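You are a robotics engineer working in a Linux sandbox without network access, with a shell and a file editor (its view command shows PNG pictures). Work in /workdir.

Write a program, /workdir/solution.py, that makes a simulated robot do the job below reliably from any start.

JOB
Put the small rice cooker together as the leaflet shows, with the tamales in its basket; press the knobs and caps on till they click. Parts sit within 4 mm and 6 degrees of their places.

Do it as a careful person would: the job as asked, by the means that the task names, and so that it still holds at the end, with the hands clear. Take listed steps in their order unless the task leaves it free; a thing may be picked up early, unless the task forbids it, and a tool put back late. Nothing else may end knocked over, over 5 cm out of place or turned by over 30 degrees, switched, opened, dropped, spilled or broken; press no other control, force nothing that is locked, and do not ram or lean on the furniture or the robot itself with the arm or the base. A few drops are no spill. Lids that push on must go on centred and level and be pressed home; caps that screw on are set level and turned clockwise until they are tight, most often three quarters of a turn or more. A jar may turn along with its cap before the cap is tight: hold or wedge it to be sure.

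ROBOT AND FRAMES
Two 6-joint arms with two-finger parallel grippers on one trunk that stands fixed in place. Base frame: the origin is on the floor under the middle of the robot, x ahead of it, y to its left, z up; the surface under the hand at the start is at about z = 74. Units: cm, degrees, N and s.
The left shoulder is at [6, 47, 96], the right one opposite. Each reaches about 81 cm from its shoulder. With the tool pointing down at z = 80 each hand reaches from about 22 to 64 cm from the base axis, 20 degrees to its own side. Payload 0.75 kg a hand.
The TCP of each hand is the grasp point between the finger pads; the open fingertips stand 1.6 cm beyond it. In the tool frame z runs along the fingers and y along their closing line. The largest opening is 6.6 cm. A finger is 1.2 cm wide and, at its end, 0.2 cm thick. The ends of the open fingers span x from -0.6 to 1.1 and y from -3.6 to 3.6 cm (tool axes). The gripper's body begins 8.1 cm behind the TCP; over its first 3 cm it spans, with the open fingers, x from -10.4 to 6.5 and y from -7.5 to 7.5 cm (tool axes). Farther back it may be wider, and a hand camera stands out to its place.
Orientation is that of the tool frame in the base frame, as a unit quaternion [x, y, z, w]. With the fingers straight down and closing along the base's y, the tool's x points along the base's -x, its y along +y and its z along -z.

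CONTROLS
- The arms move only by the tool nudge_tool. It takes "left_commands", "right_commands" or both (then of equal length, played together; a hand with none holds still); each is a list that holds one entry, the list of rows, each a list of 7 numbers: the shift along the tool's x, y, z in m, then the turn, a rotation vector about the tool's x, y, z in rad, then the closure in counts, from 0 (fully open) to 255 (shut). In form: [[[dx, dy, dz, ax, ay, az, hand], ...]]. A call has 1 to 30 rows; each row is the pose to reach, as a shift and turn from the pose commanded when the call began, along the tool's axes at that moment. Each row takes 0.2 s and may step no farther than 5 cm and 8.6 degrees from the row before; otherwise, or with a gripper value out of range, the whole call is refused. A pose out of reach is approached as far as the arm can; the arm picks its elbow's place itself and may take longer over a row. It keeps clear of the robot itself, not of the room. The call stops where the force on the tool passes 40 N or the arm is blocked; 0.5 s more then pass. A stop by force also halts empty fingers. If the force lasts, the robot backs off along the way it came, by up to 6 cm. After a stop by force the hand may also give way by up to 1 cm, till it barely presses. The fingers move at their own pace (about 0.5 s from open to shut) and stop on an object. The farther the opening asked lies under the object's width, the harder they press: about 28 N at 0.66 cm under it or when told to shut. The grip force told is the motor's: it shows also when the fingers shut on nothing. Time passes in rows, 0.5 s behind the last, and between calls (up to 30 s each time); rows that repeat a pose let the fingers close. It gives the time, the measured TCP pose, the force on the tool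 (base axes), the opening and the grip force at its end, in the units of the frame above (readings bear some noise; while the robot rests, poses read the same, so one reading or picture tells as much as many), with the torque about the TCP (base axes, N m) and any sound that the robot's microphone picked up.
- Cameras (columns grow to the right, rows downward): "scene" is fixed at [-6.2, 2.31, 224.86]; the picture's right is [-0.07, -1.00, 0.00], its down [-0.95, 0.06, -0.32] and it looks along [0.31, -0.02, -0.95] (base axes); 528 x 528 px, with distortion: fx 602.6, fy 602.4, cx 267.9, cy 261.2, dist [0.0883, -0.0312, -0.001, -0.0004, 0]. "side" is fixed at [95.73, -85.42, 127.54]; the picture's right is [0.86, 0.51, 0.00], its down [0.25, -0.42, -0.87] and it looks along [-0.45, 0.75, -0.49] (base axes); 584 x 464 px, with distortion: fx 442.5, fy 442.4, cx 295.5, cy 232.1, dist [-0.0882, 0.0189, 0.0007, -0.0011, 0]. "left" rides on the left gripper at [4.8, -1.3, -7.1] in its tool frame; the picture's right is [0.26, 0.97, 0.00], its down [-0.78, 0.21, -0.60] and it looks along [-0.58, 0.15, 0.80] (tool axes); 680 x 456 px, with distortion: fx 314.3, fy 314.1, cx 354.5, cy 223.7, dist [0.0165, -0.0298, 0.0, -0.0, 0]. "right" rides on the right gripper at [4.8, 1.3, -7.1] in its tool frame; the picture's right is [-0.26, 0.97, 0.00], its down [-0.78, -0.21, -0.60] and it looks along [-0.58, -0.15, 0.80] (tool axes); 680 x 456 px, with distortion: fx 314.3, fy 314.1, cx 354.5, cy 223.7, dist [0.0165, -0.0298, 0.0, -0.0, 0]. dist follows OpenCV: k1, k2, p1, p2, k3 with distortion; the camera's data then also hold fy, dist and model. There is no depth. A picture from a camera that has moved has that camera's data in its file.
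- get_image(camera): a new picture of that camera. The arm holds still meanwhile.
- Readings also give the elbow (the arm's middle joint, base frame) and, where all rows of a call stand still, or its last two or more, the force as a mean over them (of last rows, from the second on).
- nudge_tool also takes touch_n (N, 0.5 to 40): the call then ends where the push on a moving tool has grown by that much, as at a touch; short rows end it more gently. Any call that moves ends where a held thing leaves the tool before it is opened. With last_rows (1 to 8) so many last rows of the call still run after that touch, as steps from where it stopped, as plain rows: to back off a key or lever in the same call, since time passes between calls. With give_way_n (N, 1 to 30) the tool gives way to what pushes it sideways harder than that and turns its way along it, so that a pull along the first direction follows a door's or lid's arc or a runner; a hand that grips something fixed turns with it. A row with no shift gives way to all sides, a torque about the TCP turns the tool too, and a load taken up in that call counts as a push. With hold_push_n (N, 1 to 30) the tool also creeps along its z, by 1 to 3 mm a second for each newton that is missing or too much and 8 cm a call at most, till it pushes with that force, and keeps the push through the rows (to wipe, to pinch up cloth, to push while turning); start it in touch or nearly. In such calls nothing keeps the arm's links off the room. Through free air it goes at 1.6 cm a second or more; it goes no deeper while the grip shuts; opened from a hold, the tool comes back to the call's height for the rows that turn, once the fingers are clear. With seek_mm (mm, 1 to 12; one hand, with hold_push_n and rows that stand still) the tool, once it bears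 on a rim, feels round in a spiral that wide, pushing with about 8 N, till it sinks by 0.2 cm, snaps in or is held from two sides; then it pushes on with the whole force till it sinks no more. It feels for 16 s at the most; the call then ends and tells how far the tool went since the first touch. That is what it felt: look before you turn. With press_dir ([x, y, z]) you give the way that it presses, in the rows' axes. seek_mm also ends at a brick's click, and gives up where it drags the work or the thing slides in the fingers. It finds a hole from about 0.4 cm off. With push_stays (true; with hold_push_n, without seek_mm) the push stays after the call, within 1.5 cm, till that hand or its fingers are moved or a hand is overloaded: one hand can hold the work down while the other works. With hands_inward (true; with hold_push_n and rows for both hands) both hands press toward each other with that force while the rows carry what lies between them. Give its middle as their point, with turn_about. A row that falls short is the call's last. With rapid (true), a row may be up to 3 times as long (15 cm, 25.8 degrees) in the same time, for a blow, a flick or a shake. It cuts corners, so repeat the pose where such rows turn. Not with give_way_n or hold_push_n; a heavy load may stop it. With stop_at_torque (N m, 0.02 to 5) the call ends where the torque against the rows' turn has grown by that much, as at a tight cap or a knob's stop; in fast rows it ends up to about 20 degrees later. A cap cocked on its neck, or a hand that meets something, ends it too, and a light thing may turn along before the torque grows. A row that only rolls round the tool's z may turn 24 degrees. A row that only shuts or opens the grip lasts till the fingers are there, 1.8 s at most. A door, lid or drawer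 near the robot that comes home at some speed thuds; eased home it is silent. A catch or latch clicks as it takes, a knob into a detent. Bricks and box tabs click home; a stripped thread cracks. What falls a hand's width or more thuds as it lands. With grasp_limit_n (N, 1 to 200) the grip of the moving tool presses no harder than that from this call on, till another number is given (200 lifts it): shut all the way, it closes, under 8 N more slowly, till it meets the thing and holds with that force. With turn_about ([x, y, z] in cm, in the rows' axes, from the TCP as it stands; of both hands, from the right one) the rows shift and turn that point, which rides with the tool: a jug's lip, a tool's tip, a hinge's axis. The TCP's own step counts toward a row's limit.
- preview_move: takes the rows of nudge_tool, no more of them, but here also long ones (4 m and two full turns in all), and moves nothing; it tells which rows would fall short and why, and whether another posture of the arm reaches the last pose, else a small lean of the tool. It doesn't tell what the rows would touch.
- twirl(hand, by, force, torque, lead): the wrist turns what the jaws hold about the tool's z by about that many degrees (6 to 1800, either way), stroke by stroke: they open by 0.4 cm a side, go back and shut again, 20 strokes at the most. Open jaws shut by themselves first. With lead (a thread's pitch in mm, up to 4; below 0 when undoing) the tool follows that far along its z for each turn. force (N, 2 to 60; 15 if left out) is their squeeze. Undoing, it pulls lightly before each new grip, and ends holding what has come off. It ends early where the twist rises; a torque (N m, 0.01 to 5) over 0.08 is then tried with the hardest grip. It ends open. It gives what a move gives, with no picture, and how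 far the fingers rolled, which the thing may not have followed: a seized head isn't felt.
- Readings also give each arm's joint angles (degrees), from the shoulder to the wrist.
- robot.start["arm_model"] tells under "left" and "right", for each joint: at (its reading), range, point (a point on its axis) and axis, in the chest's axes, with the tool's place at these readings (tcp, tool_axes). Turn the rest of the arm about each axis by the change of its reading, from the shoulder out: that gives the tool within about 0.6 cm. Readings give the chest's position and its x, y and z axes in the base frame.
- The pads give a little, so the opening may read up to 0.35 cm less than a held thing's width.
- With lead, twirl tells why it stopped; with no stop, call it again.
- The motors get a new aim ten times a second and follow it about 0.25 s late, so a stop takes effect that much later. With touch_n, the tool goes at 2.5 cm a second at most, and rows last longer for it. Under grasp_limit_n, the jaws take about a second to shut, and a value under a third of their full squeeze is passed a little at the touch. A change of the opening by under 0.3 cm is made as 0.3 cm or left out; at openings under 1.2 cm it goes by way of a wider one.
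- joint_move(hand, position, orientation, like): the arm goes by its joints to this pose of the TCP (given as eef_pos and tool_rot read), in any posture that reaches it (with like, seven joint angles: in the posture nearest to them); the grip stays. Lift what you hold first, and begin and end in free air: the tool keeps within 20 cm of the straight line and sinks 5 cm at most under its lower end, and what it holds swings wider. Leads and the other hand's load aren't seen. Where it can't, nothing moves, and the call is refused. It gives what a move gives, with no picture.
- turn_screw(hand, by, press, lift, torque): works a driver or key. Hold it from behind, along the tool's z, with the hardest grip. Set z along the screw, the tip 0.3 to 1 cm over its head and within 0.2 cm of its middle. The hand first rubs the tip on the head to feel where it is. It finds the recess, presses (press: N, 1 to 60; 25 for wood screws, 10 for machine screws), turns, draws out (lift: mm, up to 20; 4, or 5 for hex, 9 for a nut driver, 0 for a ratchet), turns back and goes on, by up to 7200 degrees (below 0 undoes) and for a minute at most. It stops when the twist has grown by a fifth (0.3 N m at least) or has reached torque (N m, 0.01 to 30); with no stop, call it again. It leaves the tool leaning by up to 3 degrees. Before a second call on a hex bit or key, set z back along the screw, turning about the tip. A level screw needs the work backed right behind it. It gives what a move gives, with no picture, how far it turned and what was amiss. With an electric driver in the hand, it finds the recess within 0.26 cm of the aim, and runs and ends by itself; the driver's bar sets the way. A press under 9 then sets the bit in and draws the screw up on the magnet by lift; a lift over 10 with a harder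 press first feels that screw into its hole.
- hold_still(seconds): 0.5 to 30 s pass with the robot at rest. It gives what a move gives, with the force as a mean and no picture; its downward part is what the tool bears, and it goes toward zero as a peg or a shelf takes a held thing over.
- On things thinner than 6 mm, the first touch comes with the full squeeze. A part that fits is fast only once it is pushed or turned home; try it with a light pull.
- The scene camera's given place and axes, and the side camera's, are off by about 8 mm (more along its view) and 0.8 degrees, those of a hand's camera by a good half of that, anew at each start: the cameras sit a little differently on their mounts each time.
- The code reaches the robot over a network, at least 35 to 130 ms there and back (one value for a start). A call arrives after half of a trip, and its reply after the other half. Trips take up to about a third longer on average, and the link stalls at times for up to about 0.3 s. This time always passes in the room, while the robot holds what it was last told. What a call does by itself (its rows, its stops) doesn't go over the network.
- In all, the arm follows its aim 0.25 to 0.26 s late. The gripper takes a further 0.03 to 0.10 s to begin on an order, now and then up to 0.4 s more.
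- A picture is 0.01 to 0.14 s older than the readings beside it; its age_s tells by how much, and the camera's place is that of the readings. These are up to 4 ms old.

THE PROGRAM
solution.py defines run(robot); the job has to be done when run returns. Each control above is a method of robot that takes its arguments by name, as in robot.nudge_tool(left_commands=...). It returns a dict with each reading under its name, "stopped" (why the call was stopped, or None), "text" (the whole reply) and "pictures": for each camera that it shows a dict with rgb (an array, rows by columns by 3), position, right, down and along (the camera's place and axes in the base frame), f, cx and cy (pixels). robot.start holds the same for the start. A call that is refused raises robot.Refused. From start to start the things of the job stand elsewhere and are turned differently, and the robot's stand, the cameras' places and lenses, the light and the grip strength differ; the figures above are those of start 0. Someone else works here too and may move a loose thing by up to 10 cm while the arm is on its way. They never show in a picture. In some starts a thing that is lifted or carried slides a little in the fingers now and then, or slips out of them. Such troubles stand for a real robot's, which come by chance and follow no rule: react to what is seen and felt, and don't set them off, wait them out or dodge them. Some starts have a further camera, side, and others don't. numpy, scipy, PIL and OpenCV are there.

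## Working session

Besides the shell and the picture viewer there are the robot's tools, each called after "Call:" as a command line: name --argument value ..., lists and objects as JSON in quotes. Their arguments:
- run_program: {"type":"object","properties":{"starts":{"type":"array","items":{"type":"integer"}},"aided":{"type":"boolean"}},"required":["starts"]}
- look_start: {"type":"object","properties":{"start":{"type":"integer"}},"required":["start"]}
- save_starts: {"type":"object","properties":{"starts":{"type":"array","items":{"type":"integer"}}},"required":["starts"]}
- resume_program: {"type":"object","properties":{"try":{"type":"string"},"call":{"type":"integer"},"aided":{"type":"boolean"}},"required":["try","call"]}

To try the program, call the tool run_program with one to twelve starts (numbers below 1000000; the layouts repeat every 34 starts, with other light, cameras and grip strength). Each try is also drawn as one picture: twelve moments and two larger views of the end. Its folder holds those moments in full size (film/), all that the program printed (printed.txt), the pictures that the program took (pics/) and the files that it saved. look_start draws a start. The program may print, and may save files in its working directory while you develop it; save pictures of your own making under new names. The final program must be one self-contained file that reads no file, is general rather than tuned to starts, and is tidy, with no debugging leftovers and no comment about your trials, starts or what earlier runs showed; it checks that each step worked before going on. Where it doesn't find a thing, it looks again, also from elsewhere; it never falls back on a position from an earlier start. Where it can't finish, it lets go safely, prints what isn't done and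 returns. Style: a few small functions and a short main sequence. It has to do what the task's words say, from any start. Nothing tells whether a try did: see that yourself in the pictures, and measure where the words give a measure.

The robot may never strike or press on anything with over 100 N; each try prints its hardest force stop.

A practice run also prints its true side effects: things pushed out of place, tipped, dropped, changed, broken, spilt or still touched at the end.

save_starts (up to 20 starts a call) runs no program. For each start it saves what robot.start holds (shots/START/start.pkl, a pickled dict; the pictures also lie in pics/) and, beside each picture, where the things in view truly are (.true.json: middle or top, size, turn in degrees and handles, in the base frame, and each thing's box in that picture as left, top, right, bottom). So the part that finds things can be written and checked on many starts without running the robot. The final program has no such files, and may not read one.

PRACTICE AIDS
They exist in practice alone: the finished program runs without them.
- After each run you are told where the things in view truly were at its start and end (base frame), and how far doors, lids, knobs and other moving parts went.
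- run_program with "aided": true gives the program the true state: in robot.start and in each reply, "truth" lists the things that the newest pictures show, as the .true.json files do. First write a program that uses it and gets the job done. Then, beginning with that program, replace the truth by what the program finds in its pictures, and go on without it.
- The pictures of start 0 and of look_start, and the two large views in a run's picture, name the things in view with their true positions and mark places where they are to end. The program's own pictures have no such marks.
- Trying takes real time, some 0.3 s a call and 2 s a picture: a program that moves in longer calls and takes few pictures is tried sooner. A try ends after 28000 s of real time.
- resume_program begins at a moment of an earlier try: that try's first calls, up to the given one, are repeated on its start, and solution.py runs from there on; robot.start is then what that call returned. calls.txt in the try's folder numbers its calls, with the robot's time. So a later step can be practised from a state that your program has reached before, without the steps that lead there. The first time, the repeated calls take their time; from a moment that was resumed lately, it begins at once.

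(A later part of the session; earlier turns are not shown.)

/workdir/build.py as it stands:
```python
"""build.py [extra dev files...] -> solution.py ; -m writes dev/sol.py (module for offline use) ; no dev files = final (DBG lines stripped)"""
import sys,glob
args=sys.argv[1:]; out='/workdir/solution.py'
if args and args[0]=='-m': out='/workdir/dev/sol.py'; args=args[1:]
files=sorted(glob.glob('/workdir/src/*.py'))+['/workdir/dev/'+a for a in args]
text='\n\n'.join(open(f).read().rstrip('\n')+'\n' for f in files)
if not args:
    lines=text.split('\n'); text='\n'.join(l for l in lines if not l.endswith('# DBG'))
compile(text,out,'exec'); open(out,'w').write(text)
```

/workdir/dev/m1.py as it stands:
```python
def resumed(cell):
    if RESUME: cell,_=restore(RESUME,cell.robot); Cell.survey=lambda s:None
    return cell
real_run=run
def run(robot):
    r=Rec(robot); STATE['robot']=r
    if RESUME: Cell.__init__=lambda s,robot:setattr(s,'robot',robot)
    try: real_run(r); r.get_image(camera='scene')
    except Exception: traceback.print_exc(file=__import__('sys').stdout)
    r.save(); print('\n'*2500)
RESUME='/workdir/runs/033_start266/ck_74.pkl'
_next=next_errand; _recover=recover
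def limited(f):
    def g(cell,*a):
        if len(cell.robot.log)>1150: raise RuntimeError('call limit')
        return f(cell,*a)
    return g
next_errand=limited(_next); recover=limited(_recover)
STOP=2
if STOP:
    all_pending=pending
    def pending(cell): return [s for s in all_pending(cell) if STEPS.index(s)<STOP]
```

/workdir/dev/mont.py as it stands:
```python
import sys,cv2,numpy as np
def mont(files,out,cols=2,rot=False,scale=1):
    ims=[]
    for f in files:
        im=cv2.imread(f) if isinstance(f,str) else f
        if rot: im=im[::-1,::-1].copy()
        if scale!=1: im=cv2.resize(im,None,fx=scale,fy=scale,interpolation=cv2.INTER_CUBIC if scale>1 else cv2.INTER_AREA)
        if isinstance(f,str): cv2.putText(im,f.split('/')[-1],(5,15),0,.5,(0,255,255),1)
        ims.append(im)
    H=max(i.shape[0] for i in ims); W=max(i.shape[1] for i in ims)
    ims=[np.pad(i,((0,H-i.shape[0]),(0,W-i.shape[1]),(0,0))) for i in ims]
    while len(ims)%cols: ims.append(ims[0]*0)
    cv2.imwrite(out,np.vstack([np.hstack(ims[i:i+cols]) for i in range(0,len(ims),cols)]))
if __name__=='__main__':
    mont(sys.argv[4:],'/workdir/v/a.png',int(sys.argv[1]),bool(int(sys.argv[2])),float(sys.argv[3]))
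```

```bash
cd /workdir && grep -v "^$" runs/034_start266/printed.txt | cut -c1-170 | head -40; sed -i "s#^RESUME=.*#RESUME=None#; s#^STOP=2#STOP=0#" dev/m1.py; python build.py && cp solution.py solution_035.py && python -c "import ast;ast.parse(open('solution.py').read())" && grep -n "DBG\|note(\|check(\|checkpoint\|open(" solution.py; head -30 solution.py
```

```text
[74] checkpoint 74 t=130
[74] TROUBLE no arm can take the button cap to its place
[80] search button cap 2 0.64 [74.64 47.37 73.92] 2.0
[80] checkpoint 80 t=139
[80] plan button cap left 0.94 True  tilt 50.0 lean 0.0 0.0 -0.5 roll 0.0
[85] pick button cap 0.59/0.55  | err [-0.1   0.17  0.03] T0
[87] pick button cap 0.50/0.17  | err [-0.09  0.2   0.07] T0
[88] grip 1.99 28.0 [ 0.25 -0.05  0.14] [-2.5, 0.2, 3.2]
[90] held button cap 0.56/0.41  | err [-0.21  0.13  0.1 ] T0 hand [-0.13  0.01 -0.11] [-0.  -0.3  0. ]
[94] cooker body 0.63 192
[94] held button cap 0.66/0.31  | err [-0.07 -0.06 -0.04] T0 hand [-0.1  -0.   -0.07] [-0.  -0.1  0. ]
[94] over button cap 0.00/0.31  off [ 0.19 -0.13  3.25] t0.3 y0.0 | err [-0.07 -0.06 -0.04] T0 z7.2 hand [-0.1  -0.   -0.07] [-0.  -0.1  0. ]
[96] cooker body 0.61 168
[96] held button cap 0.64/0.34  | err [-0.09 -0.12 -0.02] T0 hand [-0.11 -0.01 -0.04] [-0.1  0.1  0.1]
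[96] over button cap 0.00/0.34  off [-0.14  0.19  1.97] t0.4 y0.0 | err [-0.09 -0.12 -0.02] T0 z6.0 hand [-0.11 -0.01 -0.04] [-0.1  0.1  0.1]
[99] peck [ 0.13 -0.09  0.75] of 0.78 F 1.7 [-1.4, -2.8, 7.6]
[100] risen [ 0.01 -0.09  0.88]
[102] peck [ 0.09 -0.09  0.61] of 0.78 F 2.0 [-5.2, 12.7, 8.4]
[103] risen [-0.05  0.    0.8 ]
[105] peck [ 0.09 -0.09  0.58] of 0.78 F 3.3 [-5.4, 9.9, 7.3]
[106] risen [ 0.01 -0.04  0.66]
[108] cooker body 0.65 194
[108] held button cap 0.41/0.16  | err [-0.09 -0.11  0.11] T11 hand [-0.22 -0.02 -0.11] [-0.1  1.5  0.1]
[108] over button cap 0.00/0.16  off [ 0.06 -0.11  3.5 ] t1.8 y0.0 | err [-0.09 -0.11  0.11] T11 z7.2 hand [-0.22 -0.02 -0.11] [-0.1  1.5  0.1]
[110] cooker body 0.62 166
[110] held button cap 0.52/0.18  | err [-0.06 -0.03 -0.  ] T9 hand [-0.16 -0.01 -0.01] [-0.2  3.7  0.1]
[110] over button cap 0.00/0.18  off [0.08 0.07 2.1 ] t2.0 y0.0 | err [-0.06 -0.03 -0.  ] T9 z5.9 hand [-0.16 -0.01 -0.01] [-0.2  3.7  0.1]
[113] peck [ 0.06 -0.04  0.34] of 0.78 F 2.0 [-1.9, 7.5, 4.1]
[114] down button cap 0.00  off [0.02 0.02 0.14] t0.6 y0.0 hand [-0.16 -0.01 -0.01] [-0.2  3.7  0.1]
[115] heard snap
[115] push 8 [ 0.01  0.   -0.01] [-5.8, 12.6, 15.3]
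[119] cooker body 0.68 129
[119] placed button cap 0.67/0.60  off [-0.01 -0.03 -0.02] t0.0 y0.0 | err [-0.06 -0.05 -0.02] T0 z4.0
[119] final button cap 0.00  off [-0.   -0.04 -0.01] t0.0 y0.0 | err [-0.06 -0.07 -0.01] T0 z4.0
[119] checkpoint 119 t=197
Not done, or not well in place: pot, basket, tamale, tamale, tamale, inner lid, outer lid, float valve, vent cap, lid knob, paddle holder, drip cup, paddle.
"""Assembles the small rice cooker. Units are cm, degrees and N; poses are 4 x 4 matrices."""
import contextlib
import functools
import itertools
from collections import Counter, namedtuple

import cv2
import numpy as np
from scipy.sparse.csgraph import dijkstra
from scipy.spatial.transform import Rotation

# ---------------------------------------------------------------- geometry

EX, EY, EZ = np.eye(3)
TABLE = 74.0


class Trouble(Exception):
    """A step did not work out."""


def unit(v):
    return v / np.maximum(np.linalg.norm(v, axis=-1, keepdims=True), 1e-9)


def frame(position=(0, 0, 0), rotation=np.eye(3)):
    pose = np.zeros(np.broadcast_shapes(np.shape(position)[:-1], np.shape(rotation)[:-2]) + (4, 4))
    pose[..., :3, :3], pose[..., :3, 3], pose[..., 3, 3] = rotation, position, 1
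    return pose
```

Call:
run_program --starts '[1114,1115,1116,1117,1118,1119,1120,1121,1122,1123,1124,1125]'

```text
start 1114: the program ran to its end; ended at 1893 s after 1083 calls; force stops 0; side effects: none; picture: runs/035_start1114/film.png
truly, at the start (base frame, cm): small cooker body middle [46.9, -3.3, 79.7], turned -87.0 degrees; small inner pot middle [55.4, 22.0, 79.1], turned -90.0 degrees; steamer basket middle [58.5, -35.6, 76.9], turned 61.0 degrees; tamale middle [30.8, 5.5, 75.1], turned 85.0 degrees; tamale middle [36.4, 20.7, 75.5], turned -104.0 degrees; tamale middle [62.1, 36.4, 75.5], turned -97.0 degrees; inner lid middle [34.4, -48.5, 77.0], turned 164.0 degrees; outer lid middle [40.0, 35.4, 76.4], turned -90.0 degrees; float valve middle [51.4, 42.9, 75.7], turned 136.0 degrees; drip cup middle [39.8, -33.5, 76.8], turned -57.0 degrees; paddle holder middle [44.3, -26.6, 77.4], turned -166.0 degrees; rice paddle middle [51.5, -59.3, 74.9], turned -26.0 degrees; lid knob middle [54.2, 54.6, 75.1], turned -158.0 degrees; vent cap middle [67.3, -12.1, 74.8], turned 48.0 degrees; timer knob middle [30.1, -10.9, 74.9], turned -79.0 degrees; button cap middle [27.9, 33.0, 74.8], turned -72.0 degrees
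truly, at the end (base frame, cm): small cooker body middle [46.8, -3.3, 79.7], turned -87.0 degrees; small inner pot middle [49.4, -3.3, 82.7], turned -179.0 degrees; steamer basket middle [49.4, -3.2, 89.1], turned 92.0 degrees; tamale middle [53.6, -2.9, 88.9], turned 92.0 degrees; tamale middle [45.2, -3.3, 88.9], turned -87.0 degrees; inner lid middle [49.5, -3.3, 93.5], turned -111.0 degrees; outer lid middle [49.5, -3.2, 93.1], turned -86.0 degrees; float valve middle [49.1, 2.2, 93.5], turned 177.0 degrees; drip cup middle [40.7, 5.6, 81.6], turned -12.0 degrees; paddle holder middle [41.6, -13.0, 80.9], turned 117.0 degrees; rice paddle middle [20.4, -7.9, 5.5], turned 143.0 degrees; lid knob middle [49.5, -3.3, 96.2], turned 49.0 degrees; vent cap middle [49.8, -8.7, 94.4], turned 11.0 degrees; timer knob middle [36.5, -1.4, 78.9], turned -166.0 degrees; button cap middle [36.8, -6.5, 78.8], turned -128.0 degrees; pot mat middle [47.4, 29.0, 74.7], turned -90.0 degrees
Giving up: the paddle could not be put in its place
The rice cooker is put together.

start 1115: the program ran to its end; ended at 861 s after 565 calls; force stops 0; side effects: none; picture: runs/035_start1115/film.png
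truly, at the start (base frame, cm): small cooker body middle [52.4, 3.1, 79.7], turned -90.0 degrees; small inner pot middle [60.4, 27.0, 79.1], turned -90.0 degrees; steamer basket middle [59.5, -19.2, 76.9], turned -175.0 degrees; tamale middle [36.6, 25.1, 75.5], turned 136.0 degrees; tamale middle [43.2, 23.5, 75.5], turned -90.0 degrees; tamale middle [34.9, 9.3, 75.1], turned 115.0 degrees; inner lid middle [47.4, -46.1, 76.9], turned 32.0 degrees; outer lid middle [45.0, 40.4, 76.4], turned -90.0 degrees; float valve middle [67.2, 44.6, 75.7], turned 94.0 degrees; drip cup middle [41.6, -23.4, 76.8], turned 6.0 degrees; paddle holder middle [45.5, -14.7, 77.4], turned 95.0 degrees; rice paddle middle [58.2, -51.8, 74.9], turned -19.0 degrees; lid knob middle [63.6, 55.7, 75.1], turned 117.0 degrees; vent cap middle [74.3, -43.3, 74.8], turned -169.0 degrees; timer knob middle [35.2, -15.4, 75.2], turned 146.0 degrees; lid mat middle [52.4, -28.0, 75.9], turned -90.0 degrees
truly, at the end (base frame, cm): small cooker body middle [52.4, 3.1, 79.7], turned -90.0 degrees; small inner pot middle [55.2, 3.0, 82.7], turned -177.0 degrees; steamer basket middle [55.1, 2.9, 89.1], turned -90.0 degrees; tamale middle [50.9, 3.0, 89.0], turned 91.0 degrees; tamale middle [55.3, 3.1, 89.0], turned 91.0 degrees; inner lid middle [55.0, 2.9, 93.5], turned 153.0 degrees; outer lid middle [55.1, 3.0, 93.1], turned -89.0 degrees; float valve middle [55.0, 8.5, 93.6], turned 24.0 degrees; drip cup middle [46.8, 12.2, 81.6], turned -84.0 degrees; paddle holder middle [46.8, -6.4, 80.9], turned 3.0 degrees; rice paddle middle [46.8, -6.5, 86.9], turned 137.0 degrees; lid knob middle [55.0, 2.9, 96.2], turned 27.0 degrees; vent cap middle [55.2, -2.5, 94.4], turned -159.0 degrees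; timer knob middle [42.2, 5.5, 78.9], turned 57.0 degrees; button cap middle [42.2, 0.3, 78.8], turned 130.0 degrees; lid mat middle [52.4, -28.0, 75.9], turned -90.0 degrees
The rice cooker is put together.

start 1116: the program ran to its end; ended at 908 s after 589 calls; force stops 0; side effects: none; picture: runs/035_start1116/film.png
truly, at the start (base frame, cm): small cooker body middle [48.0, -2.1, 79.7], turned -93.0 degrees; small inner pot middle [56.9, 21.1, 79.1], turned -90.0 degrees; steamer basket middle [56.2, -27.5, 76.9], turned -90.0 degrees; tamale middle [33.3, 21.7, 75.5], turned -132.0 degrees; tamale middle [30.7, 2.8, 75.1], turned -88.0 degrees; tamale middle [30.6, -11.6, 75.1], turned -108.0 degrees; inner lid middle [40.6, -41.0, 77.0], turned -90.0 degrees; outer lid middle [43.3, 41.7, 76.4], turned -90.0 degrees; float valve middle [43.9, 16.3, 75.7], turned -64.0 degrees; drip cup middle [54.7, -46.8, 76.8], turned -54.0 degrees; paddle holder middle [39.0, -21.6, 77.4], turned -23.0 degrees; rice paddle middle [60.0, -56.5, 82.5], turned 40.0 degrees; lid knob middle [58.8, 34.7, 75.5], turned -60.0 degrees; vent cap middle [67.3, -8.8, 74.8], turned -33.0 degrees; timer knob middle [28.3, -20.9, 74.9], turned 97.0 degrees; button cap middle [65.7, 48.7, 74.8], turned -26.0 degrees
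truly, at the end (base frame, cm): small cooker body middle [48.0, -2.1, 79.7], turned -93.0 degrees; small inner pot middle [50.6, -2.3, 82.7], turned -171.0 degrees; steamer basket middle [50.6, -2.3, 89.1], turned -93.0 degrees; tamale middle [50.7, -2.4, 89.0], turned 88.0 degrees; tamale middle [54.8, -2.5, 89.0], turned -93.0 degrees; tamale middle [46.3, -2.2, 89.0], turned -93.0 degrees; inner lid middle [50.6, -2.4, 93.5], turned -143.0 degrees; outer lid middle [50.6, -2.3, 93.1], turned -94.0 degrees; float valve middle [51.0, 3.1, 93.6], turned -146.0 degrees; drip cup middle [42.7, 7.2, 81.6], turned 37.0 degrees; paddle holder middle [42.0, -11.3, 80.9], turned -123.0 degrees; rice paddle middle [42.1, -11.3, 86.9], turned 135.0 degrees; lid knob middle [50.6, -2.4, 96.2], turned -152.0 degrees; vent cap middle [50.3, -7.8, 94.4], turned -96.0 degrees; timer knob middle [37.9, 0.8, 78.9], turned 8.0 degrees; button cap middle [37.7, -4.4, 78.8], turned -111.0 degrees
The rice cooker is put together.

start 1117: the program ran to its end; ended at 907 s after 617 calls; force stops 0; side effects: none; picture: runs/035_start1117/film.png
truly, at the start (base frame, cm): small cooker body middle [48.7, -4.0, 79.7], turned -92.0 degrees; small inner pot middle [53.8, 19.3, 79.1], turned -93.0 degrees; steamer basket middle [55.2, -26.2, 76.9], turned -90.0 degrees; tamale middle [30.4, 12.5, 75.5], turned -90.0 degrees; tamale middle [35.8, 19.7, 75.5], turned 69.0 degrees; tamale middle [41.5, 16.4, 75.5], turned -93.0 degrees; inner lid middle [45.7, -49.4, 77.0], turned 177.0 degrees; outer lid middle [39.6, 38.6, 76.4], turned 172.0 degrees; float valve middle [30.4, 26.3, 75.7], turned -88.0 degrees; drip cup middle [30.9, -11.7, 76.4], turned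 161.0 degrees; paddle holder middle [30.2, -2.0, 77.0], turned 19.0 degrees; rice paddle middle [70.2, -51.8, 82.5], turned 108.0 degrees; lid knob middle [54.7, 49.3, 75.1], turned -170.0 degrees; vent cap middle [70.7, -26.8, 74.8], turned 25.0 degrees; timer knob middle [32.3, -32.4, 75.3], turned -5.0 degrees; button cap middle [65.0, 40.6, 74.8], turned 138.0 degrees
truly, at the end (base frame, cm): small cooker body middle [48.7, -4.0, 79.7], turned -92.0 degrees; small inner pot middle [51.5, -4.3, 82.7], turned -103.0 degrees; steamer basket middle [51.5, -4.1, 89.1], turned -89.0 degrees; tamale middle [55.5, -3.9, 89.0], turned -90.0 degrees; tamale middle [47.2, -4.1, 89.0], turned 90.0 degrees; tamale middle [51.4, -4.0, 89.0], turned -90.0 degrees; inner lid middle [51.4, -4.1, 93.5], turned 119.0 degrees; outer lid middle [51.4, -4.0, 93.1], turned -91.0 degrees; float valve middle [51.4, 1.5, 93.6], turned -31.0 degrees; drip cup middle [43.2, 5.3, 81.6], turned 120.0 degrees; paddle holder middle [42.7, -13.3, 80.9], turned -72.0 degrees; rice paddle middle [42.7, -13.4, 86.9], turned 136.0 degrees; lid knob middle [51.4, -4.1, 96.2], turned 31.0 degrees; vent cap middle [51.2, -9.5, 94.4], turned 6.0 degrees; timer knob middle [38.6, -1.3, 78.9], turned -96.0 degrees; button cap middle [38.5, -6.5, 78.8], turned 136.0 degrees
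The rice cooker is put together.

start 1118: the program ran to its end; ended at 858 s after 597 calls; force stops 0; side effects: none; picture: runs/035_start1118/film.png
truly, at the start (base frame, cm): small cooker body middle [47.1, -3.8, 79.7], turned -88.0 degrees; small inner pot middle [55.5, 23.2, 79.1], turned -89.0 degrees; steamer basket middle [57.0, -26.4, 76.9], turned 1.0 degrees; tamale middle [33.2, 19.3, 75.5], turned -89.0 degrees; tamale middle [38.3, 19.4, 75.5], turned -89.0 degrees; tamale middle [43.4, 19.5, 75.5], turned -89.0 degrees; inner lid middle [37.0, -47.9, 77.0], turned 80.0 degrees; outer lid middle [39.8, 36.3, 76.4], turned -89.0 degrees; float valve middle [58.7, 11.7, 75.3], turned -96.0 degrees; drip cup middle [29.7, -29.1, 76.6], turned -173.0 degrees; paddle holder middle [30.0, -12.5, 77.0], turned 100.0 degrees; rice paddle middle [67.8, -42.5, 82.5], turned 129.0 degrees; lid knob middle [61.9, 43.7, 75.5], turned 51.0 degrees; vent cap middle [43.8, -21.2, 75.2], turned 132.0 degrees; timer knob middle [51.5, -40.6, 75.3], turned 44.0 degrees; button cap middle [31.3, 7.2, 74.8], turned 75.0 degrees
truly, at the end (base frame, cm): small cooker body middle [47.1, -3.8, 79.7], turned -88.0 degrees; small inner pot middle [49.6, -3.9, 82.7], turned -180.0 degrees; steamer basket middle [49.6, -4.0, 89.1], turned 93.0 degrees; tamale middle [54.0, -3.6, 89.0], turned -87.0 degrees; tamale middle [45.5, -4.1, 89.0], turned -87.0 degrees; tamale middle [49.6, -3.8, 89.0], turned -87.0 degrees; inner lid middle [49.5, -3.8, 93.5], turned 33.0 degrees; outer lid middle [49.5, -3.8, 93.1], turned -86.0 degrees; float valve middle [49.2, 1.8, 93.6], turned -74.0 degrees; drip cup middle [41.0, 5.2, 81.6], turned 59.0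 degrees; paddle holder middle [41.7, -13.4, 80.9], turned 10.0 degrees; rice paddle middle [41.7, -13.4, 86.9], turned 140.0 degrees; lid knob middle [49.5, -3.8, 96.2], turned -36.0 degrees; vent cap middle [49.9, -9.3, 94.4], turned 45.0 degrees; timer knob middle [36.8, -1.8, 78.9], turned -45.0 degrees; button cap middle [37.1, -7.0, 78.8], turned -14.0 degrees
The rice cooker is put together.

start 1119: the program ran to its end; ended at 907 s after 610 calls; force stops 0; side effects: none; picture: runs/035_start1119/film.png
truly, at the start (base frame, cm): small cooker body middle [48.8, -2.3, 79.7], turned -101.0 degrees; small inner pot middle [55.4, 22.0, 79.1], turned -90.0 degrees; steamer basket middle [55.2, -26.2, 76.9], turned -90.0 degrees; tamale middle [33.1, 18.5, 75.5], turned -90.0 degrees; tamale middle [38.2, 18.5, 75.5], turned -90.0 degrees; tamale middle [43.3, 18.5, 75.5], turned -90.0 degrees; inner lid middle [36.0, -48.8, 77.0], turned -128.0 degrees; outer lid middle [40.0, 35.4, 76.4], turned -90.0 degrees; float valve middle [65.4, 46.8, 75.3], turned -78.0 degrees; drip cup middle [29.2, -23.3, 76.4], turned -160.0 degrees; paddle holder middle [71.1, -14.7, 77.0], turned 130.0 degrees; rice paddle middle [73.1, -45.4, 82.5], turned 162.0 degrees; lid knob middle [62.1, 37.0, 75.5], turned -15.0 degrees; vent cap middle [68.5, -22.5, 74.8], turned -85.0 degrees; timer knob middle [30.5, 0.7, 74.9], turned 24.0 degrees; button cap middle [34.3, 50.3, 74.8], turned -93.0 degrees
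truly, at the end (base frame, cm): small cooker body middle [48.7, -2.3, 79.7], turned -101.0 degrees; small inner pot middle [51.4, -3.0, 82.7], turned 171.0 degrees; steamer basket middle [51.2, -3.0, 89.1], turned -102.0 degrees; tamale middle [55.4, -3.7, 89.0], turned -103.0 degrees; tamale middle [47.2, -2.2, 89.0], turned -102.0 degrees; tamale middle [51.2, -2.7, 89.0], turned -102.0 degrees; inner lid middle [51.2, -3.0, 93.5], turned -28.0 degrees; outer lid middle [51.2, -3.0, 93.1], turned -101.0 degrees; float valve middle [52.2, 2.4, 93.6], turned -151.0 degrees; drip cup middle [44.9, 7.9, 81.6], turned -171.0 degrees; paddle holder middle [41.3, -10.5, 80.9], turned 89.0 degrees; rice paddle middle [41.3, -10.5, 86.9], turned -54.0 degrees; lid knob middle [51.2, -3.0, 96.2], turned -116.0 degrees; vent cap middle [50.1, -8.4, 94.4], turned -106.0 degrees; timer knob middle [39.2, 2.2, 78.9], turned -77.0 degrees; button cap middle [38.2, -2.9, 78.8], turned 166.0 degrees
The rice cooker is put together.

start 1120: the program ran to its end; ended at 820 s after 531 calls; force stops 0; side effects: none; picture: runs/035_start1120/film.png
truly, at the start (base frame, cm): small cooker body middle [48.5, -1.3, 79.7], turned -90.0 degrees; small inner pot middle [55.1, 21.0, 79.1], turned -91.0 degrees; steamer basket middle [53.8, -25.7, 76.9], turned -87.0 degrees; tamale middle [31.5, 19.8, 75.5], turned -71.0 degrees; tamale middle [60.4, 33.3, 75.5], turned 144.0 degrees; tamale middle [30.4, -10.2, 75.1], turned 107.0 degrees; inner lid middle [47.1, -47.2, 77.0], turned -7.0 degrees; outer lid middle [39.9, 34.6, 76.4], turned -91.0 degrees; float valve middle [47.3, 47.0, 75.3], turned 76.0 degrees; drip cup middle [29.3, -37.4, 76.7],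 turned 110.0 degrees; paddle holder middle [40.2, -33.5, 77.4], turned 54.0 degrees; rice paddle middle [72.7, -44.2, 74.9], turned -82.0 degrees; lid knob middle [62.0, 41.4, 75.5], turned -155.0 degrees; vent cap middle [70.7, -53.6, 74.8], turned 156.0 degrees; timer knob middle [39.7, -27.8, 75.3], turned 9.0 degrees; button cap middle [52.6, 53.3, 74.8], turned -124.0 degrees
truly, at the end (base frame, cm): small cooker body middle [48.5, -1.3, 79.7], turned -90.0 degrees; small inner pot middle [50.9, -1.3, 82.7], turned 180.0 degrees; steamer basket middle [50.9, -1.4, 89.1], turned -89.0 degrees; tamale middle [51.0, -1.3, 89.0], turned -89.0 degrees; tamale middle [55.2, -1.3, 89.0], turned 91.0 degrees; inner lid middle [51.0, -1.4, 93.5], turned 114.0 degrees; outer lid middle [51.0, -1.4, 93.1], turned -89.0 degrees; float valve middle [50.9, 4.0, 93.6], turned -12.0 degrees; drip cup middle [42.7, 7.9, 81.6], turned -128.0 degrees; paddle holder middle [42.7, -10.7, 80.9], turned -32.0 degrees; rice paddle middle [42.6, -10.6, 86.9], turned -42.0 degrees; lid knob middle [51.0, -1.4, 96.2], turned 115.0 degrees; vent cap middle [51.1, -6.9, 94.4], turned 169.0 degrees; timer knob middle [38.2, 1.1, 78.9], turned 39.0 degrees; button cap middle [38.3, -4.1, 78.8], turned -60.0 degrees; pot mat middle [47.2, 28.1, 74.7], turned -91.0 degrees
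The rice cooker is put together.

start 1121: the program ran to its end; ended at 887 s after 598 calls; force stops 0; side effects: none; picture: runs/035_start1121/film.png
truly, at the start (base frame, cm): small cooker body middle [48.1, -0.6, 79.7], turned -91.0 degrees; small inner pot middle [56.7, 25.4, 79.1], turned -90.0 degrees; steamer basket middle [55.0, -28.0, 76.9], turned -90.0 degrees; tamale middle [30.3, 1.9, 75.1], turned 71.0 degrees; tamale middle [39.5, 22.0, 75.5], turned -90.0 degrees; tamale middle [44.6, 22.0, 75.5], turned -90.0 degrees; inner lid middle [35.0, -46.9, 77.0], turned -106.0 degrees; outer lid middle [37.3, 39.0, 76.4], turned 91.0 degrees; float valve middle [51.1, 41.8, 75.7], turned 42.0 degrees; drip cup middle [31.9, -25.3, 76.8], turned 120.0 degrees; paddle holder middle [69.8, -27.4, 77.0], turned 145.0 degrees; rice paddle middle [55.7, -40.6, 82.9], turned -30.0 degrees; lid knob middle [62.3, 41.2, 75.5], turned -166.0 degrees; vent cap middle [48.8, -49.7, 75.2], turned 52.0 degrees; timer knob middle [32.4, -10.2, 74.9], turned -179.0 degrees; button cap middle [58.5, 48.7, 75.0], turned 89.0 degrees
truly, at the end (base frame, cm): small cooker body middle [47.7, -0.6, 79.7], turned -94.0 degrees; small inner pot middle [50.4, -0.7, 82.7], turned 175.0 degrees; steamer basket middle [50.2, -0.6, 89.1], turned -95.0 degrees; tamale middle [54.3, -0.9, 88.9], turned 85.0 degrees; tamale middle [50.4, -0.7, 88.9], turned -94.0 degrees; tamale middle [46.1, -0.4, 88.9], turned -95.0 degrees; inner lid middle [50.2, -0.5, 93.5], turned 0.0 degrees; outer lid middle [50.2, -0.5, 93.1], turned -98.0 degrees; float valve middle [51.0, 4.9, 93.5], turned -57.0 degrees; drip cup middle [42.8, 9.0, 81.6], turned -159.0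 degrees; paddle holder middle [41.4, -9.6, 80.9], turned 134.0 degrees; rice paddle middle [41.4, -9.7, 86.9], turned 131.0 degrees; lid knob middle [50.2, -0.5, 96.2], turned -88.0 degrees; vent cap middle [49.5, -5.9, 94.4], turned -7.0 degrees; timer knob middle [37.8, 2.6, 78.9], turned 87.0 degrees; button cap middle [37.4, -2.5, 78.8], turned -7.0 degrees
The rice cooker is put together.

start 1122: the program ran to its end; ended at 990 s after 668 calls; force stops 0; side effects: none; picture: runs/035_start1122/film.png
truly, at the start (base frame, cm): small cooker body middle [49.1, -0.1, 79.7], turned -90.0 degrees; small inner pot middle [55.4, 22.0, 79.1], turned -90.0 degrees; steamer basket middle [60.3, -22.9, 76.9], turned 95.0 degrees; tamale middle [30.8, 21.5, 75.5], turned -170.0 degrees; tamale middle [53.5, 47.6, 75.4], turned 60.0 degrees; tamale middle [42.1, 26.2, 75.5], turned -180.0 degrees; inner lid middle [36.1, -39.0, 77.0], turned 38.0 degrees; outer lid middle [35.6, 39.6, 76.3], turned 6.0 degrees; float valve middle [64.6, 36.8, 75.3], turned -113.0 degrees; drip cup middle [31.8, -23.1, 76.8], turned 86.0 degrees; paddle holder middle [41.4, -22.2, 77.4], turned -91.0 degrees; rice paddle middle [62.3, -42.9, 82.9], turned -174.0 degrees; lid knob middle [52.7, 37.7, 75.5], turned -125.0 degrees; vent cap middle [57.2, -55.7, 74.8], turned 122.0 degrees; timer knob middle [32.4, 4.4, 74.9], turned 115.0 degrees; button cap middle [60.4, 32.3, 75.2], turned -88.0 degrees
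truly, at the end (base frame, cm): small cooker body middle [49.1, -0.1, 79.7], turned -90.0 degrees; small inner pot middle [51.6, -0.4, 82.7], turned -178.0 degrees; steamer basket middle [51.5, -0.4, 89.1], turned 91.0 degrees; tamale middle [51.7, -0.3, 89.0], turned -89.0 degrees; tamale middle [55.8, -0.3, 89.0], turned -89.0 degrees; tamale middle [47.4, -0.3, 89.0], turned 91.0 degrees; inner lid middle [51.5, -0.3, 93.5], turned 19.0 degrees; outer lid middle [51.5, -0.2, 93.1], turned -90.0 degrees; float valve middle [51.5, 5.2, 93.6], turned -172.0 degrees; drip cup middle [43.4, 9.0, 81.6], turned -38.0 degrees; paddle holder middle [43.3, -9.5, 80.9], turned 180.0 degrees; rice paddle middle [43.2, -9.5, 86.9], turned 139.0 degrees; lid knob middle [51.5, -0.3, 96.2], turned 145.0 degrees; vent cap middle [51.5, -5.7, 94.4], turned 65.0 degrees; timer knob middle [38.9, 2.4, 78.9], turned 26.0 degrees; button cap middle [38.9, -2.8, 78.8], turned -45.0 degrees
The rice cooker is put together.

start 1123: the program ran to its end; ended at 829 s after 576 calls; force stops 0; side effects: none; picture: runs/035_start1123/film.png
truly, at the start (base frame, cm): small cooker body middle [47.4, -1.9, 79.7], turned -90.0 degrees; small inner pot middle [55.4, 22.0, 79.1], turned -90.0 degrees; steamer basket middle [55.2, -26.2, 76.9], turned -90.0 degrees; tamale middle [30.7, 13.7, 75.5], turned 179.0 degrees; tamale middle [38.2, 18.5, 75.5], turned -90.0 degrees; tamale middle [43.3, 18.5, 75.5], turned -90.0 degrees; inner lid middle [35.5, -40.8, 77.0], turned 167.0 degrees; outer lid middle [37.1, 35.9, 76.4], turned -177.0 degrees; float valve middle [49.0, 11.8, 75.3], turned -90.0 degrees; drip cup middle [52.5, -40.3, 76.8], turned 113.0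 degrees; paddle holder middle [30.1, -9.2, 77.0], turned -63.0 degrees; rice paddle middle [66.6, -40.4, 82.5], turned -9.0 degrees; lid knob middle [50.2, 44.0, 75.5], turned 83.0 degrees; vent cap middle [61.8, -51.0, 74.8], turned 99.0 degrees; timer knob middle [37.3, -26.7, 75.3], turned -95.0 degrees; button cap middle [62.3, 53.5, 74.8], turned -91.0 degrees
truly, at the end (base frame, cm): small cooker body middle [47.4, -1.9, 79.7], turned -90.0 degrees; small inner pot middle [50.0, -1.9, 82.7], turned -179.0 degrees; steamer basket middle [49.8, -1.9, 89.1], turned -89.0 degrees; tamale middle [45.6, -1.9, 89.0], turned 90.0 degrees; tamale middle [49.9, -1.9, 89.0], turned -89.0 degrees; tamale middle [53.9, -1.8, 89.0], turned -89.0 degrees; inner lid middle [49.8, -1.9, 93.5], turned -112.0 degrees; outer lid middle [49.8, -1.9, 93.1], turned -87.0 degrees; float valve middle [49.5, 3.6, 93.6], turned -17.0 degrees; drip cup middle [41.6, 7.2, 81.6], turned 169.0 degrees; paddle holder middle [41.6, -11.3, 80.9], turned -152.0 degrees; rice paddle middle [41.6, -11.2, 86.9], turned 137.0 degrees; lid knob middle [49.8, -1.9, 96.2], turned 74.0 degrees; vent cap middle [50.0, -7.4, 94.4], turned 50.0 degrees; timer knob middle [37.2, 0.5, 78.9], turned 174.0 degrees; button cap middle [37.2, -4.7, 78.8], turned -180.0 degrees
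The rice cooker is put together.

start 1124: the program ran to its end; ended at 765 s after 512 calls; force stops 0; side effects: none; picture: runs/035_start1124/film.png
truly, at the start (base frame, cm): small cooker body middle [37.5, 2.2, 79.7], turned 2.0 degrees; small inner pot middle [50.4, 27.0, 79.1], turned -90.0 degrees; steamer basket middle [50.2, -21.2, 76.9], turned -90.0 degrees; tamale middle [28.1, 23.5, 75.5], turned -90.0 degrees; tamale middle [33.2, 23.5, 75.5], turned -90.0 degrees; tamale middle [38.3, 23.5, 75.5], turned -90.0 degrees; inner lid middle [31.7, -41.3, 77.0], turned 88.0 degrees; outer lid middle [35.0, 40.4, 76.4], turned -90.0 degrees; float valve middle [59.4, 56.9, 75.3], turned -89.0 degrees; drip cup middle [47.2, -34.1, 76.8], turned 176.0 degrees; paddle holder middle [55.1, 3.0, 77.0], turned -108.0 degrees; rice paddle middle [45.2, -51.5, 82.5], turned 27.0 degrees; lid knob middle [57.2, 41.9, 75.5], turned 52.0 degrees; vent cap middle [27.6, -23.9, 75.2], turned 117.0 degrees; timer knob middle [36.9, -22.7, 75.3], turned -118.0 degrees; button cap middle [50.1, 38.8, 75.2], turned -49.0 degrees
truly, at the end (base frame, cm): small cooker body middle [39.3, 4.6, 79.7], turned -38.0 degrees; small inner pot middle [41.1, 6.7, 82.7], turned -130.0 degrees; steamer basket middle [41.1, 6.7, 89.1], turned -38.0 degrees; tamale middle [41.1, 6.5, 88.9], turned -38.0 degrees; tamale middle [43.8, 9.8, 88.9], turned -37.0 degrees; tamale middle [38.4, 3.3, 88.9], turned -38.0 degrees; inner lid middle [41.1, 6.5, 93.5], turned -149.0 degrees; outer lid middle [41.0, 6.6, 93.1], turned -39.0 degrees; float valve middle [36.8, 9.9, 93.5], turned 48.0 degrees; drip cup middle [28.5, 5.8, 81.6], turned 137.0 degrees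; paddle holder middle [43.2, -5.8, 80.9], turned -106.0 degrees; rice paddle middle [43.2, -5.8, 86.9], turned -170.0 degrees; lid knob middle [41.1, 6.5, 96.2], turned 14.0 degrees; vent cap middle [45.3, 3.1, 94.4], turned 58.0 degrees; timer knob middle [31.1, -1.9, 78.9], turned -97.0 degrees; button cap middle [35.2, -5.1, 78.8], turned 13.0 degrees
The rice cooker is put together.

start 1125: the program ran to its end; ended at 970 s after 664 calls; force stops 0; side effects: none; picture: runs/035_start1125/film.png
truly, at the start (base frame, cm): small cooker body middle [53.0, 3.3, 79.7], turned -89.0 degrees; small inner pot middle [61.6, 26.6, 79.1], turned -86.0 degrees; steamer basket middle [60.2, -21.2, 76.9], turned -90.0 degrees; tamale middle [39.6, 21.6, 75.5], turned -86.0 degrees; tamale middle [44.7, 21.9, 75.5], turned -86.0 degrees; tamale middle [49.8, 22.2, 75.5], turned -86.0 degrees; inner lid middle [43.0, -43.3, 77.0], turned 160.0 degrees; outer lid middle [45.3, 38.9, 76.4], turned -86.0 degrees; float valve middle [42.1, 55.5, 75.3], turned 54.0 degrees; drip cup middle [37.5, -18.5, 76.8], turned -136.0 degrees; paddle holder middle [45.8, -17.5, 77.4], turned -90.0 degrees; rice paddle middle [76.2, -40.1, 82.5], turned 160.0 degrees; lid knob middle [61.6, 43.8, 75.5], turned 89.0 degrees; vent cap middle [63.3, -48.7, 74.8], turned -131.0 degrees; timer knob middle [36.2, -5.7, 74.9], turned 125.0 degrees; button cap middle [68.7, 38.4, 75.2], turned 32.0 degrees
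truly, at the end (base frame, cm): small cooker body middle [52.9, 3.3, 79.7], turned -90.0 degrees; small inner pot middle [55.4, 3.2, 82.7], turned -177.0 degrees; steamer basket middle [55.3, 3.2, 89.1], turned -89.0 degrees; tamale middle [55.5, 3.2, 89.0], turned -90.0 degrees; tamale middle [59.6, 3.4, 89.0], turned -90.0 degrees; tamale middle [51.2, 3.3, 89.0], turned -89.0 degrees; inner lid middle [55.2, 3.3, 93.5], turned -71.0 degrees; outer lid middle [55.3, 3.3, 93.1], turned -88.0 degrees; float valve middle [55.1, 8.9, 93.6], turned -74.0 degrees; drip cup middle [47.1, 12.5, 81.6], turned -156.0 degrees; paddle holder middle [47.2, -6.1, 80.9], turned -180.0 degrees; rice paddle middle [47.1, -6.1, 86.9], turned 139.0 degrees; lid knob middle [55.2, 3.3, 96.2], turned 79.0 degrees; vent cap middle [55.4, -2.2, 94.4], turned -158.0 degrees; timer knob middle [42.7, 5.7, 78.9], turned 86.0 degrees; button cap middle [42.7, 0.5, 78.8], turned 43.0 degrees
The rice cooker is put together.
```

View /workdir/runs/035_start1114/film.png

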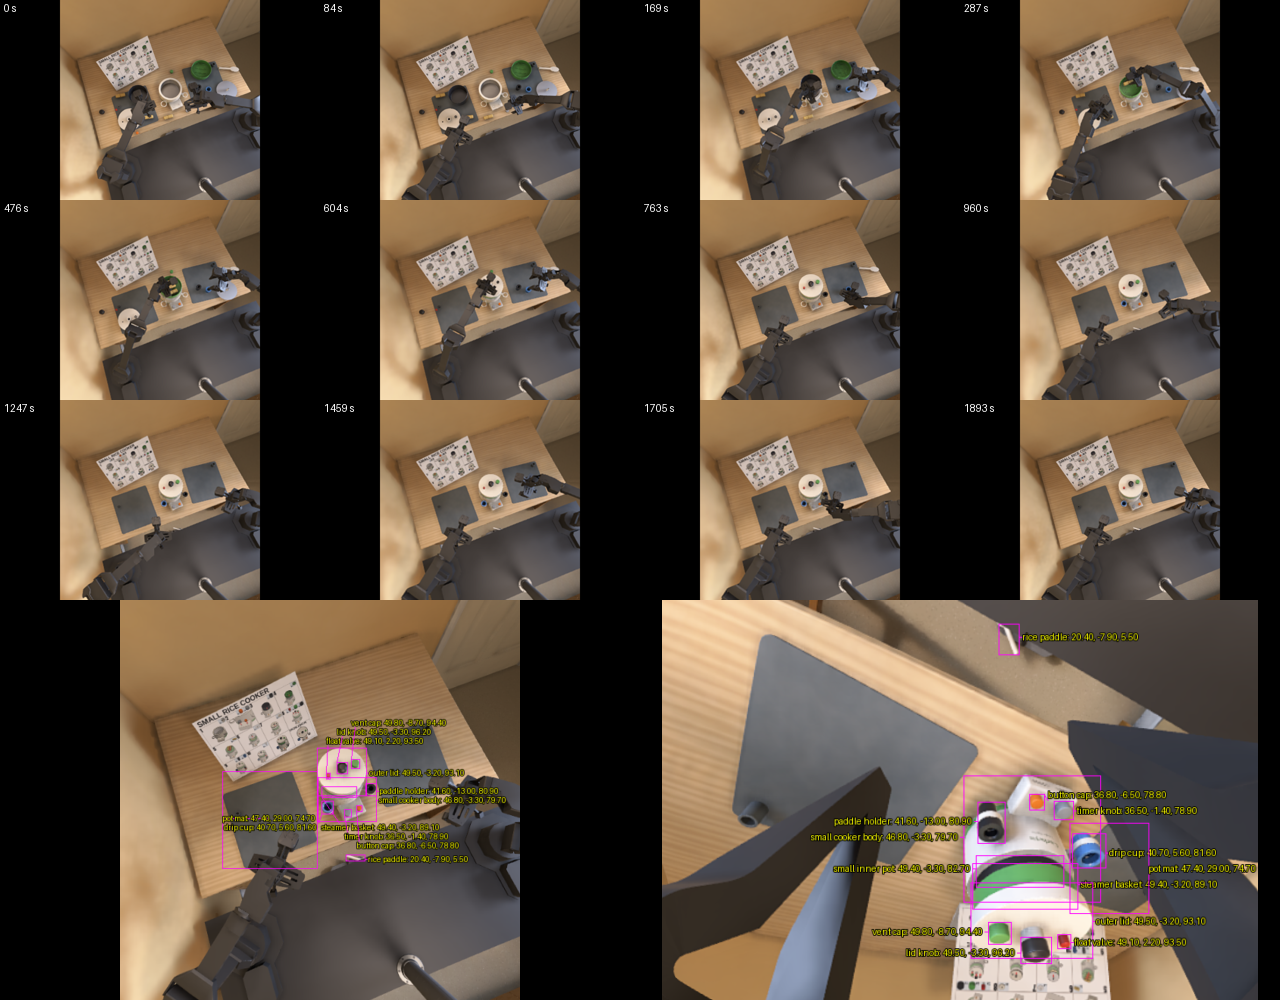

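```bash
cd /workdir; ls runs/035_start1114/pics | grep png | wc -l; sed -n 500,640p runs/035_start1114/calls.txt | cut -c1-140 | awk '{printf "%s | ", $0} END {print ""}'; ls runs/035_start1114/pics | grep png | sed -n 170,260p | tr '\n' ' '
```

```text
411
500 744.8 s nudge_tool | 501 745.0 s get_image | 502 747.0 s nudge_tool | 503 747.1 s get_image | 504 748.5 s nudge_tool | 505 749.5 s nudge_tool | 506 751.1 s nudge_tool | 507 753.1 s nudge_tool | 508 754.3 s nudge_tool | 509 756.5 s nudge_tool | 510 756.5 s get_image | 511 758.6 s nudge_tool | 512 761.5 s nudge_tool | 513 763.1 s nudge_tool | 514 763.2 s get_image | 515 763.3 s get_image | 516 765.6 s nudge_tool | 517 765.7 s get_image | 518 767.0 s nudge_tool | 519 768.8 s nudge_tool | 520 768.9 s get_image | 521 771.8 s nudge_tool | 522 774.6 s nudge_tool | 523 776.6 s nudge_tool | 524 776.6 s get_image | 525 778.8 s nudge_tool | 526 778.9 s get_image | 527 781.0 s nudge_tool | 528 782.7 s nudge_tool | 529 784.3 s nudge_tool | 530 786.1 s nudge_tool | 531 787.9 s nudge_tool | 532 789.1 s nudge_tool | 533 791.1 s nudge_tool | 534 791.2 s get_image | 535 793.1 s nudge_tool | 536 795.2 s nudge_tool | 537 797.4 s nudge_tool | 538 802.8 s nudge_tool | 539 802.8 s get_image | 540 803.0 s get_image | 541 804.2 s nudge_tool | 542 805.2 s nudge_tool | 543 806.5 s nudge_tool | 544 808.4 s nudge_tool | 545 808.4 s get_image | 546 808.5 s get_image | 547 810.4 s nudge_tool | 548 811.4 s nudge_tool | 549 812.6 s nudge_tool | 550 814.6 s nudge_tool | 551 814.7 s get_image | 552 814.8 s get_image | 553 816.6 s nudge_tool | 554 817.5 s nudge_tool | 555 824.5 s nudge_tool | 556 826.7 s nudge_tool | 557 826.8 s get_image | 558 830.3 s nudge_tool | 559 831.3 s nudge_tool | 560 831.3 s get_image | 561 833.5 s nudge_tool | 562 835.7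 s nudge_tool | 563 835.8 s get_image | 564 842.5 s nudge_tool | 565 843.9 s nudge_tool | 566 844.9 s nudge_tool | 567 845.9 s nudge_tool | 568 847.0 s nudge_tool | 569 849.0 s nudge_tool | 570 851.3 s nudge_tool | 571 852.9 s nudge_tool | 572 855.9 s nudge_tool | 573 857.1 s nudge_tool | 574 857.2 s get_image | 575 857.3 s get_image | 576 863.7 s nudge_tool | 577 865.7 s nudge_tool | 578 865.8 s get_image | 579 868.5 s nudge_tool | 580 868.5 s get_image | 581 874.0 s nudge_tool | 582 874.1 s get_image | 583 878.4 s nudge_tool | 584 878.5 s get_image | 585 884.4 s nudge_tool | 586 887.1 s nudge_tool | 587 887.2 s get_image | 588 890.3 s nudge_tool | 589 893.1 s nudge_tool | 590 893.2 s get_image | 591 896.4 s nudge_tool | 592 898.4 s nudge_tool | 593 898.5 s get_image | 594 901.1 s nudge_tool | 595 901.2 s get_image | 596 909.8 s nudge_tool | 597 912.8 s nudge_tool | 598 912.8 s get_image | 599 916.0 s nudge_tool | 600 918.9 s nudge_tool | 601 919.1 s get_image | 602 922.1 s nudge_tool | 603 924.7 s nudge_tool | 604 924.7 s get_image | 605 927.4 s nudge_tool | 606 930.0 s nudge_tool | 607 930.1 s get_image | 608 932.6 s nudge_tool | 609 932.7 s get_image | 610 935.6 s nudge_tool | 611 935.6 s get_image | 612 942.1 s nudge_tool | 613 943.1 s nudge_tool | 614 946.1 s nudge_tool | 615 948.4 s nudge_tool | 616 948.5 s get_image | 617 948.6 s get_image | 618 955.1 s nudge_tool | 619 957.4 s nudge_tool | 620 957.4 s get_image | 621 959.7 s nudge_tool | 622 959.8 s get_image | 623 965.2 s nudge_tool | 624 965.3 s get_image | 625 969.2 s nudge_tool | 626 969.2 s get_image | 627 976.0 s nudge_tool | 628 976.0 s get_image | 629 978.9 s nudge_tool | 630 981.5 s nudge_tool | 631 981.6 s get_image | 632 985.4 s nudge_tool | 633 985.4 s get_image | 634 987.8 s nudge_tool | 635 987.9 s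 get_image | 636 994.0 s nudge_tool | 637 994.1 s get_image | 638 996.3 s nudge_tool | 639 999.3 s nudge_tool | 640 999.4 s get_image | 
328_right.png 329_left.png 333_right.png 334_left.png 338_scene.png 339_left.png 341_left.png 344_left.png 349_left.png 350_right.png 352_left.png 353_right.png 357_left.png 358_right.png 361_left.png 362_right.png 366_scene.png 367_right.png 370_right.png 376_right.png 379_right.png 380_left.png 383_right.png 384_left.png 387_right.png 388_left.png 394_scene.png 395_right.png 398_right.png 401_right.png 405_right.png 406_left.png 408_right.png 409_left.png 414_right.png 415_left.png 421_right.png 422_left.png 426_scene.png 427_left.png 430_left.png 433_left.png 437_left.png 438_right.png 440_left.png 441_right.png 446_left.png 447_right.png 453_left.png 454_right.png 458_scene.png 459_left.png 461_left.png 464_left.png 467_left.png 469_left.png 476_left.png 482_scene.png 483_right.png 485_right.png 488_right.png 491_right.png 493_right.png 502_right.png 507_scene.png 508_left.png 510_left.png 513_left.png 516_left.png 518_left.png 528_left.png 533_scene.png 534_right.png 537_right.png 540_right.png 543_right.png 545_right.png 552_right.png 556_scene.png 557_right.png 559_right.png 562_right.png 566_right.png 568_right.png 576_right.png 581_scene.png 582_right.png 587_scene.png 588_right.png 593_scene.png 594_right.png 
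```

```bash
cd /workdir && p=runs/035_start1114/pics; ls $p | grep png | sed -n 253,285p | tr '\n' ' '; cat $p/594_right.json | head -c 600; f=$(ls $p | grep png | sed -n 256,275p | grep -v scene | head -12 | sed "s#^#$p/#"); python dev/mont.py 3 0 0.66 $f
```

```text
568_right.png 576_right.png 581_scene.png 582_right.png 587_scene.png 588_right.png 593_scene.png 594_right.png 599_right.png 602_right.png 605_right.png 616_left.png 617_right.png 621_right.png 623_right.png 625_right.png 627_right.png 630_left.png 633_right.png 636_left.png 638_left.png 642_right.png 645_left.png 648_right.png 651_left.png 653_left.png 655_left.png 660_left.png 661_right.png 664_right.png 667_right.png 669_right.png 671_right.png {"position": [54.07, -62.58, 88.15], "right": [0.7716, -0.5206, -0.3655], "down": [-0.5121, -0.8493, 0.1288], "along": [-0.3774, 0.0879, -0.9218], "f": 314.3, "cx": 354.5, "cy": 223.7, "fy": 314.1, "dist": [0.0165, -0.0298, 0.0, -0.0, 0], "model": "radial", "age_s": 0.077}
```

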